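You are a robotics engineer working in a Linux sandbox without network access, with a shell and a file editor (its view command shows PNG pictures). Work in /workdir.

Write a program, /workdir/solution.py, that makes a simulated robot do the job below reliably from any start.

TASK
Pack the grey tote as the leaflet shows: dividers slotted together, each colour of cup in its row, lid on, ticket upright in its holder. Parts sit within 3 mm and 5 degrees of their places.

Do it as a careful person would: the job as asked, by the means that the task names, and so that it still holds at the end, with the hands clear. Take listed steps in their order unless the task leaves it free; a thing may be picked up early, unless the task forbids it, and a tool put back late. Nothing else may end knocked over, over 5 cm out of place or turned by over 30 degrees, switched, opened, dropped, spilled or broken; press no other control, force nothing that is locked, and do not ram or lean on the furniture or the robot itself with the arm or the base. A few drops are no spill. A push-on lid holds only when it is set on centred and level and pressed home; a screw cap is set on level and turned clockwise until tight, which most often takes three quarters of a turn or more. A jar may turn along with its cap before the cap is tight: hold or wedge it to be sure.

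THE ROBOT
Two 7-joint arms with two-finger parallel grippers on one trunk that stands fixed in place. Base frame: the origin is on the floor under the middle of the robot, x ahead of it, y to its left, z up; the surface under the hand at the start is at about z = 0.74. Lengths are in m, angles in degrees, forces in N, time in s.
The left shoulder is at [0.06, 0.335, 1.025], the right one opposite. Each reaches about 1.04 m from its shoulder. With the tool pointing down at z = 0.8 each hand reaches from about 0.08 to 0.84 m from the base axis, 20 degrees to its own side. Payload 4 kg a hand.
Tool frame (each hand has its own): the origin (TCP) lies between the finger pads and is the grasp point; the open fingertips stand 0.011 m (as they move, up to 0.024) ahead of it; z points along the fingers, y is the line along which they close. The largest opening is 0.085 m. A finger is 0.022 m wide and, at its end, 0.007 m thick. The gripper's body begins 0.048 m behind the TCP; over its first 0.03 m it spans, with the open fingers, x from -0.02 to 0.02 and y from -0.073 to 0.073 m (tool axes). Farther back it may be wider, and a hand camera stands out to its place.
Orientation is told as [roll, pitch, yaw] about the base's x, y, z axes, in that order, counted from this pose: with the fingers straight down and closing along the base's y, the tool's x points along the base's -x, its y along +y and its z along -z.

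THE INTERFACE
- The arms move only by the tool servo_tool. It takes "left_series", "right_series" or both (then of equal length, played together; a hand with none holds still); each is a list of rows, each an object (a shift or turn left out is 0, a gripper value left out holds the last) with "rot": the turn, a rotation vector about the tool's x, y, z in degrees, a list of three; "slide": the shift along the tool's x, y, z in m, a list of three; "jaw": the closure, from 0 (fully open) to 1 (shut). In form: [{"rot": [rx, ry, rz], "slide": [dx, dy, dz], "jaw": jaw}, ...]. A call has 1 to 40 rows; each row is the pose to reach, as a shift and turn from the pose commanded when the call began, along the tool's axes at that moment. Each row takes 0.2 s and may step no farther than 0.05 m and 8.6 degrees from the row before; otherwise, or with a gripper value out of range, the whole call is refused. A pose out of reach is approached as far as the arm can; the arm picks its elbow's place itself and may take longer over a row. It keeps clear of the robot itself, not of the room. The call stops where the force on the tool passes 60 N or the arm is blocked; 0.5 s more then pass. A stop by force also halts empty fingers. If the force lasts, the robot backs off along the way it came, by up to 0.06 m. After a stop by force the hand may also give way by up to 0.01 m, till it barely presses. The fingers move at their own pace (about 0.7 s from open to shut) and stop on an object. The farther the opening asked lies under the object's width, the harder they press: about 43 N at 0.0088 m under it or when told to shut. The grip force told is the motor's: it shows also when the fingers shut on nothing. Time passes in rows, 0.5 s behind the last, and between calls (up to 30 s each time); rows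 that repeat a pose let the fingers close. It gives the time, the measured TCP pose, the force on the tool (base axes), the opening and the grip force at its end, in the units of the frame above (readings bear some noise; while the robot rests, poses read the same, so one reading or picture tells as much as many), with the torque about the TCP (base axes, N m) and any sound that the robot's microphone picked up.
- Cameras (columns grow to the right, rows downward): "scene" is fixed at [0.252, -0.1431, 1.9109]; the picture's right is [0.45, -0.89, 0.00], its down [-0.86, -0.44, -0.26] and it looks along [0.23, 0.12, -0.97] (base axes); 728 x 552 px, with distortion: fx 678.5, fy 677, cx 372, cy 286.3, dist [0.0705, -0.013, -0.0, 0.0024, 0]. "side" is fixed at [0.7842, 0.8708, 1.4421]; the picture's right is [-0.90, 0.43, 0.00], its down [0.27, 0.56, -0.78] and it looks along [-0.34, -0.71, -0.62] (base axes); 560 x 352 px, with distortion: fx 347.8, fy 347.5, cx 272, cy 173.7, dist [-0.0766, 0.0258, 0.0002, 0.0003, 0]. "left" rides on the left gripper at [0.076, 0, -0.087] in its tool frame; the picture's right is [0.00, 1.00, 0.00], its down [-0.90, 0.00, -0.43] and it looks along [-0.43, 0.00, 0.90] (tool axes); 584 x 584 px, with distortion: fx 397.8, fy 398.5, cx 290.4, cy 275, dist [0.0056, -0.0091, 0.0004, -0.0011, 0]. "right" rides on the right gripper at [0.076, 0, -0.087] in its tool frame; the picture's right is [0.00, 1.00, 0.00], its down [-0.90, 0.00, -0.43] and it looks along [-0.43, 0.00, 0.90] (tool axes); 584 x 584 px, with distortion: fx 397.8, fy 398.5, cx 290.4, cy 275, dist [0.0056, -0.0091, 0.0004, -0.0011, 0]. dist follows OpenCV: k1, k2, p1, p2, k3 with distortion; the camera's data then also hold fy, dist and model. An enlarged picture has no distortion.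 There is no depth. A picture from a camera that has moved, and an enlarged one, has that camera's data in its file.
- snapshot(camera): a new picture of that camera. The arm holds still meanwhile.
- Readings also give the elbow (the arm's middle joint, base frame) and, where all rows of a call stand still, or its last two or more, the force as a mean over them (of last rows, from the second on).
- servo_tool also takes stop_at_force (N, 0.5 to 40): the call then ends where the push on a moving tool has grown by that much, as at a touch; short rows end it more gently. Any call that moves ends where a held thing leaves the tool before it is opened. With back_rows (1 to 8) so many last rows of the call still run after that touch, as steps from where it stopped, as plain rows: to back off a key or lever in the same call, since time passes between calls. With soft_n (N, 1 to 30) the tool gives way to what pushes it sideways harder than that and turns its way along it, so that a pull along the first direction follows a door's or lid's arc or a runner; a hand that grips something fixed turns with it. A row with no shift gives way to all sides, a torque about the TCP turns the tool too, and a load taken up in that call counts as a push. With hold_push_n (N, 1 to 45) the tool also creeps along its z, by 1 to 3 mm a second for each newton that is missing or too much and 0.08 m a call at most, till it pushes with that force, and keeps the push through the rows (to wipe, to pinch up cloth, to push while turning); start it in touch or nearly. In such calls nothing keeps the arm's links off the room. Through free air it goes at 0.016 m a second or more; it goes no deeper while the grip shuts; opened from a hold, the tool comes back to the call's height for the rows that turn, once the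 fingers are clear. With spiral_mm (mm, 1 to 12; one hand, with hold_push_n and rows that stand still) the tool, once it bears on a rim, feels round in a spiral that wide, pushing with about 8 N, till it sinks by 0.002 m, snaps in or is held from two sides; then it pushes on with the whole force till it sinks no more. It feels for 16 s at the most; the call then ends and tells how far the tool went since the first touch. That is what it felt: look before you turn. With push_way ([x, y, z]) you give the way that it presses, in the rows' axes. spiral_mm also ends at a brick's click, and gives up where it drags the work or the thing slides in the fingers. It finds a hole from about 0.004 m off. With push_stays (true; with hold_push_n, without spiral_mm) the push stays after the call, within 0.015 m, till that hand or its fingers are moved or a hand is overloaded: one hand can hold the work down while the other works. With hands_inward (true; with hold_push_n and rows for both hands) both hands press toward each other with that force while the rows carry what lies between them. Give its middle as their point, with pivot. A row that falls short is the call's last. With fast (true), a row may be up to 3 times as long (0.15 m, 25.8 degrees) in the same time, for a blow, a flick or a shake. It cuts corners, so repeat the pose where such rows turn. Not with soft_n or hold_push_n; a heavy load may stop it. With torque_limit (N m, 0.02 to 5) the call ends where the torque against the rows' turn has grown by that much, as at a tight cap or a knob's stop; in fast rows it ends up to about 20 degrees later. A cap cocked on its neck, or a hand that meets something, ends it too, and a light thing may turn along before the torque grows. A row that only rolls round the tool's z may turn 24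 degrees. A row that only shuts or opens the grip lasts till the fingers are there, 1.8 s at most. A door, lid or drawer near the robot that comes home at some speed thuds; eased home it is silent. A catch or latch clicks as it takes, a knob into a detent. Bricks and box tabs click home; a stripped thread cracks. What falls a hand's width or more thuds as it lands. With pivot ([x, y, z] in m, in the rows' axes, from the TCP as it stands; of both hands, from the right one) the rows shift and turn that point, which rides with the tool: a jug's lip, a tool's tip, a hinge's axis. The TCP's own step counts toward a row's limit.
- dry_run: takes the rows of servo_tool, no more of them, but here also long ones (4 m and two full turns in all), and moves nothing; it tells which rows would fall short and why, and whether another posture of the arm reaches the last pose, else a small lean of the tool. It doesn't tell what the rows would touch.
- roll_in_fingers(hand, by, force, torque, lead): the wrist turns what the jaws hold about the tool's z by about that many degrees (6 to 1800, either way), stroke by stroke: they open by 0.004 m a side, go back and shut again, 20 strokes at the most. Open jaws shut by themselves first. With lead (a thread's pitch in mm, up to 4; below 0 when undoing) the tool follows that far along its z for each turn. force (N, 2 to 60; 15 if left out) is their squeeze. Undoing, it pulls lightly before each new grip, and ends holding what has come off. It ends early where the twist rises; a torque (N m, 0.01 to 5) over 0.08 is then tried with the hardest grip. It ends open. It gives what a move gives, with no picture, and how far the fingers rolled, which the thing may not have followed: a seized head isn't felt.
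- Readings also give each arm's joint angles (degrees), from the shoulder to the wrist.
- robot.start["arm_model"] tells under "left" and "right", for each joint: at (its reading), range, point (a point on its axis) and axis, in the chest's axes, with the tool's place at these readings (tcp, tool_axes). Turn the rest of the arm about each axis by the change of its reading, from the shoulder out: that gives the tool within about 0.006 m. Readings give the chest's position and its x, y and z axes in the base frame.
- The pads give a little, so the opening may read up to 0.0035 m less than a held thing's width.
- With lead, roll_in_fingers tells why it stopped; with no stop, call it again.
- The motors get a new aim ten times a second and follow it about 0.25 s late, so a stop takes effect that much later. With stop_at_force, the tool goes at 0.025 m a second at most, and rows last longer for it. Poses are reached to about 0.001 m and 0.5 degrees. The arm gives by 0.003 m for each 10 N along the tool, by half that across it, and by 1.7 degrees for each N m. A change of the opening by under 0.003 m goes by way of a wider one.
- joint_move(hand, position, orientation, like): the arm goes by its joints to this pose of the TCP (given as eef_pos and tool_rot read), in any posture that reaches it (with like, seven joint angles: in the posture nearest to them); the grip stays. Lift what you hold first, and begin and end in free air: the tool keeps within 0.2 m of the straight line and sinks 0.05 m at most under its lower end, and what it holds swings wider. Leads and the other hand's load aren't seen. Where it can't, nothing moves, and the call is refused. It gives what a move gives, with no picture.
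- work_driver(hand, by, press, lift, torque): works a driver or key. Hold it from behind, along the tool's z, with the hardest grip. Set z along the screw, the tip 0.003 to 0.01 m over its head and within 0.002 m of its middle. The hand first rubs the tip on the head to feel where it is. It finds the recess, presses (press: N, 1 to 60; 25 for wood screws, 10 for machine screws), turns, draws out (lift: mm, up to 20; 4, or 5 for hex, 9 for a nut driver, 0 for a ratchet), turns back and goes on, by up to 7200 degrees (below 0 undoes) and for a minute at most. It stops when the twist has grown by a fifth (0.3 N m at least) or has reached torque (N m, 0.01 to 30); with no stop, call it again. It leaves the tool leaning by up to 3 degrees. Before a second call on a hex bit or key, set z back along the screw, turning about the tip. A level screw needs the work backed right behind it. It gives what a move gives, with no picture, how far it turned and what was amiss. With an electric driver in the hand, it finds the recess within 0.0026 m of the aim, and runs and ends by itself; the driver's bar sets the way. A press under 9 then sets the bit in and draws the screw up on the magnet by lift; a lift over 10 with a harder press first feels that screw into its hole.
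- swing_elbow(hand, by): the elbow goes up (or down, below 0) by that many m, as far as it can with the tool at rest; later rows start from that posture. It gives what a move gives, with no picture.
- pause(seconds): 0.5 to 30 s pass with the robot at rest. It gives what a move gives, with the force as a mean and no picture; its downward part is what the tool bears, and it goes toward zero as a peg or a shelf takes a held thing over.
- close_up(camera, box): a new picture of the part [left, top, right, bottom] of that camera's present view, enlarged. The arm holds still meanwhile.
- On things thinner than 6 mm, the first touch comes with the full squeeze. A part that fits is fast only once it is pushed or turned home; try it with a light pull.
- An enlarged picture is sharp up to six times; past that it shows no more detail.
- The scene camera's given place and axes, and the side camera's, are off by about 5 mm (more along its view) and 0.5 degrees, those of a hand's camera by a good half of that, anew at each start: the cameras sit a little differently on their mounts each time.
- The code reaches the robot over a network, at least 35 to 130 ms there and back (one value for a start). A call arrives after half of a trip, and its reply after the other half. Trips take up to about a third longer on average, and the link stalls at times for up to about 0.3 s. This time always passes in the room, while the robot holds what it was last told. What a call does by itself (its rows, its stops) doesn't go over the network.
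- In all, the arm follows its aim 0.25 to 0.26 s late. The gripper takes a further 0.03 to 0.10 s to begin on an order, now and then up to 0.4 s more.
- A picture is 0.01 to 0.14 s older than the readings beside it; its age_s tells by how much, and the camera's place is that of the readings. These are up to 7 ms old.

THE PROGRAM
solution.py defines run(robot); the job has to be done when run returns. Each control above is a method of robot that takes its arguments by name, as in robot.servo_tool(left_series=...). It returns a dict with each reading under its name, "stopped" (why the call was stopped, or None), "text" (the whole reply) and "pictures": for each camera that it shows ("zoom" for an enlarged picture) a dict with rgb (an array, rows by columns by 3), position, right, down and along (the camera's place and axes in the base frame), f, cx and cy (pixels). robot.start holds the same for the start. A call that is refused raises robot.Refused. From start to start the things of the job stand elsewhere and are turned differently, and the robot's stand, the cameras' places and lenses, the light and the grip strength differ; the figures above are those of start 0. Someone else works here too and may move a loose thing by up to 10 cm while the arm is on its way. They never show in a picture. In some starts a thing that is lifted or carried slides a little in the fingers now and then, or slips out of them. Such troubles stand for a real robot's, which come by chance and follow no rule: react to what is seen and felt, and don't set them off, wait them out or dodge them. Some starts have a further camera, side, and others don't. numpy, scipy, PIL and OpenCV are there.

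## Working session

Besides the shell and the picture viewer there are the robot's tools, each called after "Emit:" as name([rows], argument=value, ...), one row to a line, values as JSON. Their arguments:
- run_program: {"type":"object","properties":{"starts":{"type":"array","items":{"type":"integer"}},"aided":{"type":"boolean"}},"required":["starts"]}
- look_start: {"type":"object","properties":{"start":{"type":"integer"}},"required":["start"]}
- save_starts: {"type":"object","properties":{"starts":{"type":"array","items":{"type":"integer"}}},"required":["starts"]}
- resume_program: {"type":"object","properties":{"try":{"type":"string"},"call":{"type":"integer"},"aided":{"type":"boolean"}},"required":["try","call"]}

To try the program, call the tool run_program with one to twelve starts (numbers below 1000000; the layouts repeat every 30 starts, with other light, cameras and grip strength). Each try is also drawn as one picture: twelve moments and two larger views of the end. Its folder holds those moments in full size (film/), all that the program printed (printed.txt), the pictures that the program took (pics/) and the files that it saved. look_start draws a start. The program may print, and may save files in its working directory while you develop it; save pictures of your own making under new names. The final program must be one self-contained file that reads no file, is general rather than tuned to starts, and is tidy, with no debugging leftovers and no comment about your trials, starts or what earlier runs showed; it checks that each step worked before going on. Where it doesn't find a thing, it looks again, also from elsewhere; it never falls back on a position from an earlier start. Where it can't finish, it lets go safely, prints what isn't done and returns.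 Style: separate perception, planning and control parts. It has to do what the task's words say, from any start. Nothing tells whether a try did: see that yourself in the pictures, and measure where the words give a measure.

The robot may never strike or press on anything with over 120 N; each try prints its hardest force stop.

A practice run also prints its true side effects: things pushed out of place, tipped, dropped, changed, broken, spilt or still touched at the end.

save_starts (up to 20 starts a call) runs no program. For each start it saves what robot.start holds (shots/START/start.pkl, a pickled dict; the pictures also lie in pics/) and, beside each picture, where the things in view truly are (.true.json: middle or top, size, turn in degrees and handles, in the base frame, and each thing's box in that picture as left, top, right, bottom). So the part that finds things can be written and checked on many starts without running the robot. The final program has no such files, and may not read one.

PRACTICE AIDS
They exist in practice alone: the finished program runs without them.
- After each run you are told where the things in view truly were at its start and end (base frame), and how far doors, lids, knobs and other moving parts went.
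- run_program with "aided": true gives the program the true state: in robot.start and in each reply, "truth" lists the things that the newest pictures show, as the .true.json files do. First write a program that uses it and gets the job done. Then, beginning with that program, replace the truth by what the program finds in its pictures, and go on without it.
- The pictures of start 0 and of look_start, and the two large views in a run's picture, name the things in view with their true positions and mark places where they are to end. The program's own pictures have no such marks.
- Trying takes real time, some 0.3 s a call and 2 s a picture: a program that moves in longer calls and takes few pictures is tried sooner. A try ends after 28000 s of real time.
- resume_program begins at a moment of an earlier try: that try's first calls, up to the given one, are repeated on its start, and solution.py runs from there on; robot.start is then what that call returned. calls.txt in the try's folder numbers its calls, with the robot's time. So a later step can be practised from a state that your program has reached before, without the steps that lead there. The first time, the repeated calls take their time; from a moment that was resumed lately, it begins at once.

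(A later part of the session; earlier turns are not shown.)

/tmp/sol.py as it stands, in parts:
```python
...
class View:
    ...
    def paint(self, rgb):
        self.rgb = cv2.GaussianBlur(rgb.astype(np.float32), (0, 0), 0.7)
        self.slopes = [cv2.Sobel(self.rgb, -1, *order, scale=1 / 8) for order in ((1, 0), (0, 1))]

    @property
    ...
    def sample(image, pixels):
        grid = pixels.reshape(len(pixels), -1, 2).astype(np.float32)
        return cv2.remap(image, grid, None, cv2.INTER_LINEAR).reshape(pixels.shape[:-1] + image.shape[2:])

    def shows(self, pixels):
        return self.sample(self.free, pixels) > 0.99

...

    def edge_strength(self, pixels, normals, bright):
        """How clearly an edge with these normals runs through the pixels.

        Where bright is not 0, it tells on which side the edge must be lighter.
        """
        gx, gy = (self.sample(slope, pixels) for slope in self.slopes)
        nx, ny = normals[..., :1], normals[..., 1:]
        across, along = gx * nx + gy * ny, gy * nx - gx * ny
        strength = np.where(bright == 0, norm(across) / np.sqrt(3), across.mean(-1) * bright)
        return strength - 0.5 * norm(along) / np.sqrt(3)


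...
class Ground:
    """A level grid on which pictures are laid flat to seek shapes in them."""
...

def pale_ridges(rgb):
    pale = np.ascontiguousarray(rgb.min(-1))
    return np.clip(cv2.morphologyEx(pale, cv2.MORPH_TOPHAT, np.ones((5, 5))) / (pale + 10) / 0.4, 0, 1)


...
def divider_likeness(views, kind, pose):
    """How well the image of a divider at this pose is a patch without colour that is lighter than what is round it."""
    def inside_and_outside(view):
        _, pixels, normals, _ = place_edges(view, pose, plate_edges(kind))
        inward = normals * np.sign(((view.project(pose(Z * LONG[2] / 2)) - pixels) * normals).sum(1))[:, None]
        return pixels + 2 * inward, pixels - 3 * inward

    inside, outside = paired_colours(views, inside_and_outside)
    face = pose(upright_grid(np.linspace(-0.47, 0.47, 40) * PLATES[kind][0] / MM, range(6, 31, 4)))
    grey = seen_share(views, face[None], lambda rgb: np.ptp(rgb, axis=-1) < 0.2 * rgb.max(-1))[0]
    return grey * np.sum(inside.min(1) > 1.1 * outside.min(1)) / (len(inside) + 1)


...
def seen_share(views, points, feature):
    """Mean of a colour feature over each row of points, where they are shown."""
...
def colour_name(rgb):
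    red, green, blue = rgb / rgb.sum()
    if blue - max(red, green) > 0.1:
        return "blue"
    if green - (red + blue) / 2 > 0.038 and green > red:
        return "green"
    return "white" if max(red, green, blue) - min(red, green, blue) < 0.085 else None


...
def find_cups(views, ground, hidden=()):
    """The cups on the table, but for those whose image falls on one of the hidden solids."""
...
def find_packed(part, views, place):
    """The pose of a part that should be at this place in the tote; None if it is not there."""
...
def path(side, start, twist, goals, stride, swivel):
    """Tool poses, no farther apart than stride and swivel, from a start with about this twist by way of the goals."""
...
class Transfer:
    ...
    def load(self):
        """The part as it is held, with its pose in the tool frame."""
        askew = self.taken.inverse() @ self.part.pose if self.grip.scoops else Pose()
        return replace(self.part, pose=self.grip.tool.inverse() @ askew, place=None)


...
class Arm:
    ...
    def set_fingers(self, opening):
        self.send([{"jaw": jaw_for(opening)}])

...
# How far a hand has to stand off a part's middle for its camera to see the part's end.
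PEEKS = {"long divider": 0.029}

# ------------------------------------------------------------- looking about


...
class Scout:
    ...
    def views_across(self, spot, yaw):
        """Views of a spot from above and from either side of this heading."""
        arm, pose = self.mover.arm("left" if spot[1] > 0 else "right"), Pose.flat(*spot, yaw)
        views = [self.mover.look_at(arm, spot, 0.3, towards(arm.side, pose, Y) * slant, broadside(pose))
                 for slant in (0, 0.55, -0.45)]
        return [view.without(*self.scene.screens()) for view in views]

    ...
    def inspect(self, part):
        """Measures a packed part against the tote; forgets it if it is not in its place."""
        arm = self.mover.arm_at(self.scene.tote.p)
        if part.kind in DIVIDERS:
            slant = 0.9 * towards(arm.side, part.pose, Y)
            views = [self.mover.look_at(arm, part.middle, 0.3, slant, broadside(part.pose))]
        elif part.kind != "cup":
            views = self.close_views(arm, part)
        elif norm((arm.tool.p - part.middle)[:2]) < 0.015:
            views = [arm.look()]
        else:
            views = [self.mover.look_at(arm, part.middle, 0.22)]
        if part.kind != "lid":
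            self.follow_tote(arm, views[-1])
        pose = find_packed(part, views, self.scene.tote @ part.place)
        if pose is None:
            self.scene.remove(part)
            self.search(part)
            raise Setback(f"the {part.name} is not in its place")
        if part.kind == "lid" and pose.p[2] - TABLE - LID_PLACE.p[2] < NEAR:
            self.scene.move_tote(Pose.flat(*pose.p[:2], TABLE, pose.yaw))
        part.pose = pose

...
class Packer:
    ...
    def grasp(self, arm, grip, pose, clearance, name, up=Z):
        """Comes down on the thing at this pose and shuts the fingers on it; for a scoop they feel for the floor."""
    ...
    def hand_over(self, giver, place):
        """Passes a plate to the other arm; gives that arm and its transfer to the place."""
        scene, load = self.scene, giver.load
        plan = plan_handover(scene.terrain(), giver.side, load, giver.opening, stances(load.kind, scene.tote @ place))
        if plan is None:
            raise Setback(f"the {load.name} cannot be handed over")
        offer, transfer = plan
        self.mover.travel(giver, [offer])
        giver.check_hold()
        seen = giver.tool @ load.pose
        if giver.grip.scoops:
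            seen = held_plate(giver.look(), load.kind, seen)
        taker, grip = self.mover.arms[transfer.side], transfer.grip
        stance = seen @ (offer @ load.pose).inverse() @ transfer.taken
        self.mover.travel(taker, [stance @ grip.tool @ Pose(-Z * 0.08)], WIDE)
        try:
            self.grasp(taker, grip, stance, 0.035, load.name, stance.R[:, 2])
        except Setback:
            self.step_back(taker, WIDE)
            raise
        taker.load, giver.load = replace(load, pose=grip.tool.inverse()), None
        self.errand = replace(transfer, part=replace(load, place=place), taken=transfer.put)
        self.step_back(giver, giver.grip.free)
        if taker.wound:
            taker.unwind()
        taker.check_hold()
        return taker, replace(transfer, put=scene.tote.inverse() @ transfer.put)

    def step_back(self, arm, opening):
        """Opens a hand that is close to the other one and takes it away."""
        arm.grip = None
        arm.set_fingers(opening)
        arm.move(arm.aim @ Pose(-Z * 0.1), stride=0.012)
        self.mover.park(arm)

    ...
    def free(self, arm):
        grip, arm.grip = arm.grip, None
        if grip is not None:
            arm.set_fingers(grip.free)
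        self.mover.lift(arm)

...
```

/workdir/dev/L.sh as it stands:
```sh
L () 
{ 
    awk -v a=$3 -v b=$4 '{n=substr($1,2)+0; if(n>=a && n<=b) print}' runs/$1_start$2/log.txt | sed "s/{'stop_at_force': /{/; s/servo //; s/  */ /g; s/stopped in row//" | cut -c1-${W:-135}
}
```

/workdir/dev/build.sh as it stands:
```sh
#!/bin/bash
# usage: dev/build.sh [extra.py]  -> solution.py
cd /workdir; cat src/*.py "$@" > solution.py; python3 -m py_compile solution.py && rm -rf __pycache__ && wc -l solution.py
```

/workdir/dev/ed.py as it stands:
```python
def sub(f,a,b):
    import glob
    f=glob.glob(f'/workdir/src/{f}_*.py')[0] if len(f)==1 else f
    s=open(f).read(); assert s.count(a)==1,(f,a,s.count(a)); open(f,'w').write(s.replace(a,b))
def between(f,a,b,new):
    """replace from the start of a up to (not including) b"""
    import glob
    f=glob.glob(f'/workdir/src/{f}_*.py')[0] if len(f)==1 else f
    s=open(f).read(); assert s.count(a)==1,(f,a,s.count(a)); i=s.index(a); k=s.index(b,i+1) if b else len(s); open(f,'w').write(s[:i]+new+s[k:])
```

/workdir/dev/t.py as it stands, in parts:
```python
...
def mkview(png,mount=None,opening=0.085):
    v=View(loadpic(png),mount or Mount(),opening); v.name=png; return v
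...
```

```bash
cd /workdir && cp -r src src_031 && cat > /tmp/e.py <<'EOF'
import sys; sys.path.insert(0,'dev')
from ed import *
# 1 colour cast
sub('c','''def pale_ridges(rgb):''','''def greyness(rgb):
    """Allows for a camera's cast, which may be warm or cool."""
    red, green, blue = np.moveaxis(rgb, -1, 0) / (rgb.sum(-1) + 1e-6)
    return (np.abs(blue - red - 0.025) < 0.11) & (np.abs(green - (red + blue) / 2 + 0.01) < 0.048)


def pale_ridges(rgb):''')
sub('c','''    return "white" if max(red, green, blue) - min(red, green, blue) < 0.085 else None''','''    return "white" if greyness(rgb) else None''')
sub('c','''    grey = seen_share(views, face[None], lambda rgb: np.ptp(rgb, axis=-1) < 0.2 * rgb.max(-1))[0]
''','''    grey = seen_share(views, face[None], greyness)[0]
''')
sub('j','''        pose = find_packed(part, views, self.scene.tote @ part.place)
        if pose is None:
''','''        goal = self.scene.tote @ part.place
        pose = find_packed(part, views, goal) or find_packed(part, self.views_across(part.middle, goal.yaw)[1:], goal)
        if pose is None:
''')
# 2 memory
sub('b','''        self.slopes = [cv2.Sobel(self.rgb, -1, *order, scale=1 / 8) for order in ((1, 0), (0, 1))]
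''','')
sub('b','''    def edge_strength(self, pixels, normals, bright):''','''    def slopes(self, pixels):
        """The picture's slopes to the right and downwards at these pixels."""
        last = np.array(self.free.shape[::-1]) - 1
        (left, top), (right, bottom) = (np.clip(np.nan_to_num(bound(pixels.reshape(-1, 2), 0)) + margin, 0, last)
                                        .astype(int) for bound, margin in ((np.min, -2), (np.max, 3)))
        window = self.rgb[top:bottom + 1, left:right + 1]
        return [self.sample(cv2.Sobel(window, -1, *order, scale=1 / 8), pixels - (left, top))
                for order in ((1, 0), (0, 1))]

    def edge_strength(self, pixels, normals, bright):''')
sub('b','''        gx, gy = (self.sample(slope, pixels) for slope in self.slopes)
''','''        gx, gy = self.slopes(pixels)
''')
# 3 handover
sub('j','''            self.grasp(taker, grip, stance, 0.035, load.name, stance.R[:, 2])
''','''            self.grasp(taker, replace(grip, reads=(grip.reads[0], ASKEW)), stance, 0.035, load.name, stance.R[:, 2])
''')
sub('j','''        self.step_back(giver, giver.grip.free)
        if taker.wound:
''','''        self.step_back(giver, giver.grip.free)
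        taker.grip = grip
        taker.set_fingers(grip.hold)
        if taker.wound:
''')
sub('j','''PEEKS = {"long divider": 0.029}
''','''PEEKS = {"long divider": 0.029}
# How far apart a plate may keep the fingers while the other hand still holds it askew.
ASKEW = 0.014
''')
EOF
python3 /tmp/e.py && dev/build.sh && python3 dev/lint.py; cat dev/t_231.py | head -40; cat dev/t.py | head -60
```

```text
2557 solution.py
unused: ['__call__', '__matmul__', 'run']
cup_rim_edges {'pose', 'view'}
attrs never read: set() []
from t import *
e=pickle.load(open('/workdir/runs/031_start231/data.pkl','rb'))[89]
m=Mount(); m.error=Pose(*e['mount']); m.known=True
ims=[]
for f in sorted(glob.glob('/workdir/runs/032_start231/pics/*left.png'))[-2:]:
    v=View(loadpic(f),m,0.0); tote=track_tote([v],P(e['scene']['tote']),False); place=tote@P(e['scene']['packed'][-1][3])
    c,pose,score=standing_cup([v],place.p,0.006,place.p[2:])
    rings=[pose(circle(r*MM,CUP_HEIGHT,48)) for r in (21.7,17.5)]
    rim,hol=paired_colours([v],lambda view:[view.project(p) for p in rings]); med=np.median(rim+hol,0)
    print(f[-12:],c,score,(pose.p-place.p)*1000,med/med.sum(),rim_evidence([v],pose),np.median(rim,0),np.median(hol,0))
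    ims.append(draw(v,[(pose,cup_rim_edges)],False))
sheet(ims,2,0.9)
"""helpers for offline tests of the src parts"""
import sys, glob, json, os, re, time
sys.path.insert(0,'/workdir/dev')
import numpy as np, cv2
from util import loadpic, truth, mont
src=''.join(open(f).read() for f in sorted(glob.glob('/workdir/src/*.py')))
open('/tmp/sol.py','w').write(src); sys.path.insert(0,'/tmp')
import importlib, sol
from sol import *
np.set_printoptions(precision=2,suppress=True,linewidth=160)
def mkview(png,mount=None,opening=0.085):
    v=View(loadpic(png),mount or Mount(),opening); v.name=png; return v
def draw(view,items=(),mask=True,scale=1):
    im=np.clip(view.rgb[:,:,::-1]*1.2,0,255).astype(np.uint8).copy()
    if mask: im[view.free<.5,2]=np.minimum(im[view.free<.5,2].astype(int)+50,255)
    im=cv2.resize(im,None,fx=scale,fy=scale,interpolation=cv2.INTER_CUBIC)
    for it in items:
        pose,model=it[:2]; col=it[2] if len(it)>2 else (0,0,255)
        for u,v in (place_edges(view,pose,model)[1]+.5)*scale-.5:
            if 0<=u<im.shape[1]-1 and 0<=v<im.shape[0]-1: im[int(round(v)),int(round(u))]=col
    return im
def survey(s,run='010'):
    d=f'/workdir/runs/{run}_start{s}/pics'; ml,mr=Mount(),Mount()
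    return [mkview(f,ml) for f in sorted(glob.glob(d+'/*_left.png'))[1:3]]+[mkview(f,mr) for f in sorted(glob.glob(d+'/*_right.png'))[1:5]]
def true_tote(s):
    t=[t for t in truth(s%30) if 'tote' in t['name']][0]
    return Pose.flat(*t['centre'][:2],0.74,t['yaw']*DEG)@Pose((0,.0035,0))
def show(p): return f"{np.round(p.p*1000,1)} yaw {p.yaw/DEG:.2f} tilt {p.tilt/DEG:.2f}"
import pickle
def runviews(run,s):
    d=f'/workdir/runs/{run}_start{s}'; data=pickle.load(open(d+'/data.pkl','rb')); fs=[f for f in sorted(glob.glob(d+'/pics/*.png')) if '/000_' not in f]
    ms={'left':Mount(),'right':Mount()}; out=[]
    for f,e in zip(fs,data):
        v=mkview(f,ms[e['side']],e['opening']); v.tag=e['tag']; v.side=e['side']; v.tool=Pose(e['p'],e['R']); v.exact=Pose(e['pos'],e['axes']); v.opening=e['opening']; out.append(v)
    return out,ms
def mstep(m): return np.round(Pose().step_to(m.error)*[1e3,1e3,1e3,57.3,57.3,57.3],2)
def P(t): return t and Pose(*t)
def replay(run,s=None):
    d=glob.glob(f'/workdir/runs/{run}_start{s if s is not None else "*"}')[0]; data=pickle.load(open(d+'/data.pkl','rb')); fs=[f for f in sorted(glob.glob(d+'/pics/*.png'),key=lambda f:int(os.path.basename(f).split('_')[0])) if '/000_' not in f]
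    class L:
        def __len__(s): return len(data)
        def __getitem__(s,i):
            if isinstance(i,slice): return [s[k] for k in range(len(data))[i]]
            e=data[i]; m=Mount(); m.error=Pose(*e['mount']); m.known=e['known']
            if not m.known:
                k=[q for q in data if q['side']==e['side'] and q['known']]
                if k: m.error=Pose(*k[0]['mount'])
            v=View(loadpic(fs[i]),m,e['opening'],e['sunk']); v.name=fs[i]; v.tag=e['tag']; v.side=e['side']; v.tool=Pose(e['p'],e['R']); v.opening=e['opening']; sc=e['scene']
            v.scene=Scene(P(sc['tote']),P(sc['leaflet']),[Part(k,P(p),c) for k,p,c in sc['loose']],[Part(k,P(p),c,P(q)) for k,p,c,q in sc['packed']],border=sc['border'])
            v.load=e['load'] and Part(e['load'][0],Pose(*e['load'][1:])); return v
    return L()
def sheet(ims,cols=4,scale=1,out='v/a.png'):
    ims=[cv2.resize(i,None,fx=scale,fy=scale,interpolation=cv2.INTER_AREA if scale<1 else cv2.INTER_CUBIC) for i in ims]; ims+=[0*ims[0]]*(-len(ims)%cols)
    cv2.imwrite('/workdir/'+out,np.vstack([np.hstack(ims[i:i+cols]) for i in range(0,len(ims),cols)]))
```

```bash
cd /workdir && . dev/L.sh; L 031 226 124 150 | cut -c1-260
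```

```text
[124] r 16 [ 544. -101. 1081.4] w26.3 el3 F [-0.4 -0.1 0.2] J [10, 16, 12, 106, -68, 58, 84] L455 
[125] r 16 [ 545.4 -90.8 1073. ] w26.3 el26 F [ 0.2 -0.3 -0.6] J [-38, 27, -56, 105, -40, 34, 175] L451 
[126] swing r 0 [ 545.2 -90.4 1073.1] w26.3 el26 F [-0.1 0.6 0.4] J [-38, 27, -56, 105, -41, 34, 175] L450 
[127] r 4 [ 545. -86.7 1071.2] w26.3 el43 F [-0.3 0.5 0.4] J [-46, 38, -75, 105, -9, 27, 175] L450 
[128] r 1 [ 544.9 -87. 1069.9] w26.3 el43 F [-0.2 0.3 -1.1] J [-46, 38, -76, 105, -7, 26, 174] L449 
[129] r 2 {6} [ 565.8 -65.4 1055.1] w26.3 el46 F [-0.2 -0.4 1. ] J [-40, 42, -74, 102, 2, 24, 166] L462 
[129] LOWER left 1.7
[130] r 1 [ 567.1 -65.2 1055. ] w26.3 el48 F [-0.7 0.2 1.1] J [-40, 43, -75, 102, 4, 24, 164] L463 
[131] r 1 [ 567.7 -63.9 1054.9] w26.3 el47 F [-0.1 0.3 0.4] J [-40, 44, -75, 102, 6, 24, 162] L464 
[132] r 1 [ 567.8 -64.6 1054.7] w26.3 el49 F [-1.3 -0.5 0.9] J [-40, 44, -77, 102, 10, 24, 159] L463 
[133] r 1 [ 567. -64.5 1054.4] w26.3 el49 F [0.8 1.7 1.7] J [-40, 44, -77, 102, 10, 24, 159] L462 
[134] r 1 [ 565.9 -63.7 1056.2] w3.5 el49 F [-1.9 1. 4.2] J [-40, 44, -77, 102, 9, 24, 159] L463 
[134] GRIP 3.5
[135] l 1 [499.6 1.8 998.8] w45.5 el5 F [0.8 0.4 0.1] J [4, 31, -8, 102, -64, 57, -109] L472 
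[136] l 9 [ 499.1 82.7 1057.2] w45.5 el3 F [ 0.1 0.1 -0.9] J [-4, 25, -5, 99, -58, 70, -112] L486 
[137] l 16 [ 339.7 444.6 1015.8] w45.5 el0 F [0. 0. 0.5] J [-29, 7, 7, 107, -13, 76, -31] L446 
[138] l 6 [280.3 579.3 999.1] w45.5 el1 F [-0.3 -0.1 -0.3] J [-38, 6, 12, 109, -2, 65, 6] L434 
[138] REGROUP the right arm has no clear way
[139] r 4 [ 566.5 -65.5 1096.8] w2.7 el51 F [-0.7 -0.7 0.1] J [-42, 43, -82, 98, 11, 30, 155] L483 
[140] r 16 {3} [ 566.1 -62.3 1016.6] w2.7 el52 F [ 0.4 0.2 -0.4] J [-39, 49, -76, 105, 19, 19, 154] L446 
[141] r 16 {3} [566.7 -64.8 938.2] w2.7 el52 F [-0.1 0.3 -0.3] J [-36, 55, -68, 110, 24, 9, 155] L422 
[142] r 16 {3} [567.4 -64.4 867.1] w3.2 el50 F [ 0.5 0.6 -0.1] J [-32, 62, -60, 112, 29, 0, 156] L412 STOP  16 (right hand): the force 
[143] r 1 [567.4 -64.4 867.1] w12.3 el50 F [-0.2 0.4 0.4] J [-32, 62, -60, 112, 29, 1, 156] L412 
[144] swing r 0 [567.4 -64.4 867.2] w12.3 el50 F [ 0.5 -0.3 -1. ] J [-32, 62, -60, 112, 29, 1, 156] L412 
[145] r 16 [560.6 -92.2 934.2] w12.3 el20 F [ 0.3 -0.4 0.1] J [-6, 34, -32, 92, -1, 42, 85] L512 
[146] r 6 [ 560.6 -101.3 959.6] w12.3 el12 F [ 0.9 -0.2 0. ] J [7, 33, -18, 81, 0, 59, 52] L561 
[147] look 33 r write_off/search/seek_plate/views_across
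[148] r 16 [551.9 -94.2 959.1] w12.3 el3 F [ 0.8 -0.9 -1. ] J [24, 28, 7, 87, -17, 55, -44] L540 
[149] r 11 [546.2 -88.6 959.6] w12.3 el11 F [-0.2 -0.3 -0.5] J [37, 28, 24, 91, -26, 54, -110] L527 
[150] look 34 r write_off/search/seek_plate/views_across
```

```bash
cd /workdir/dev && python3 t_231.py; ls; cat t_cast.py; grep -n "^13[3-9]\|^ *13[3-9]" ../runs/031_start226/calls.txt | cut -c1-300
```

```text
599_left.png white 0.9913418283769 [ 1.04  2.06 -0.  ] [0.29 0.34 0.38] ('white', np.float64(1.0)) [180.12 209.46 230.24] [ 98.7  116.68 132.89]
601_left.png white 0.9860132971832694 [ 1.08  2.03 -0.03] [0.29 0.34 0.37] ('white', np.float64(1.0)) [188.11 214.83 234.35] [108.98 130.51 146.79]
L.sh
base.py
baseq.py
build.sh
cal0.py
cal0L.npy
cal1.py
calx.py
ctx.sh
desc.py
divbias.py
drift.py
ed.py
ev.sh
lint.py
m1.py
m2.py
meas.py
mont.py
resid.py
resid2.py
sum.sh
t.py
t_201.py
t_203.py
t_231.py
t_cal.py
t_cast.py
t_cast2.py
t_end.py
t_fetch.py
t_ghost.py
t_ghost2.py
t_lean.py
t_lid.py
t_scoop.py
t_seek.py
t_stray.py
t_stray2.py
t_ticket.py
t_ticket2.py
t_ticket3.py
t_ticket4.py
util.py
x_catch.py
x_collect.py
x_debug.py
x_drops.py
x_first.py
x_probe.py
x_reach.py
x_slips.py
from t import *
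rows=[]
for d in sorted(glob.glob('/workdir/shots/*')):
    s=int(d.split('/')[-1])
    for side in ('left','right'):
        f=f'{d}/pics/000_{side}.png'
        if not os.path.exists(f): continue
        pic=loadpic(f); v=View(pic,Mount(),0.085)
        g=pic['rgb'][530:580,180:400].reshape(-1,3).astype(float).mean(0)
        for t in json.load(open(f[:-4]+'.true.json'))['things']:
            if 'cup' in t['name']:
                c=np.array(t['centre'])
                if abs(c[2]-.761)<.0015 or not v.shows(v.project(c+circle(.025,.023,8))).all(): continue
                col,pose,score=standing_cup([v],c,0.008,[c[2]-.023])
                if score<.7: continue
                rings=[pose(circle(r*MM,CUP_HEIGHT,48)) for r in (21.7,17.5)]
                rim,hol=paired_colours([v],lambda view:[view.project(p) for p in rings]); med=np.median(rim+hol,0)
                rows.append((s,side,t['name'].split()[0],med,g))
pickle.dump(rows,open('/tmp/cast.pkl','wb'))
133:133 345.4 s servo_tool
134:134 347.5 s servo_tool
135:135 349.7 s servo_tool
136:136 354.1 s servo_tool
137:137 358.8 s servo_tool
138:138 361.4 s servo_tool
139:139 364.2 s servo_tool
```

```bash
cd /workdir/dev && cat > /tmp/q.py <<'EOF'
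import sys; sys.path.insert(0,'/workdir/dev')
from t import *
v=mkview('/workdir/shots/3/pics/000_left.png')
sl=[cv2.Sobel(v.rgb,-1,*o,scale=1/8) for o in ((1,0),(0,1))]
rng=np.random.default_rng(0)
worst=0
for k in range(400):
    c=rng.uniform(-300,900,2); px=c+rng.normal(size=(30,17,2))*rng.choice([1,20,200])
    a=v.slopes(px); b=[v.sample(s,px) for s in sl]; sh=v.shows(px)
    if sh.any(): worst=max(worst,np.abs(np.array(a)-np.array(b))[:,sh].max())
print(worst)
t=time.time(); cups=find_cups([mkview('/workdir/shots/3/pics/000_right.png')],Ground()); print(len(cups),[c.colour for c in cups],time.time()-t)
print(greyness(np.array([100.,100,100])),greyness(np.full(3,np.nan)),greyness(np.ones((2,5,3))).shape)
EOF
python3 /tmp/q.py; cd ..; dev/build.sh
```

```text
0.2521839
10 ['white', 'white', 'blue', 'blue', 'green', 'white', 'blue', 'blue', 'green', 'green'] 9.078489542007446
True False (2, 5)
2557 solution.py
```

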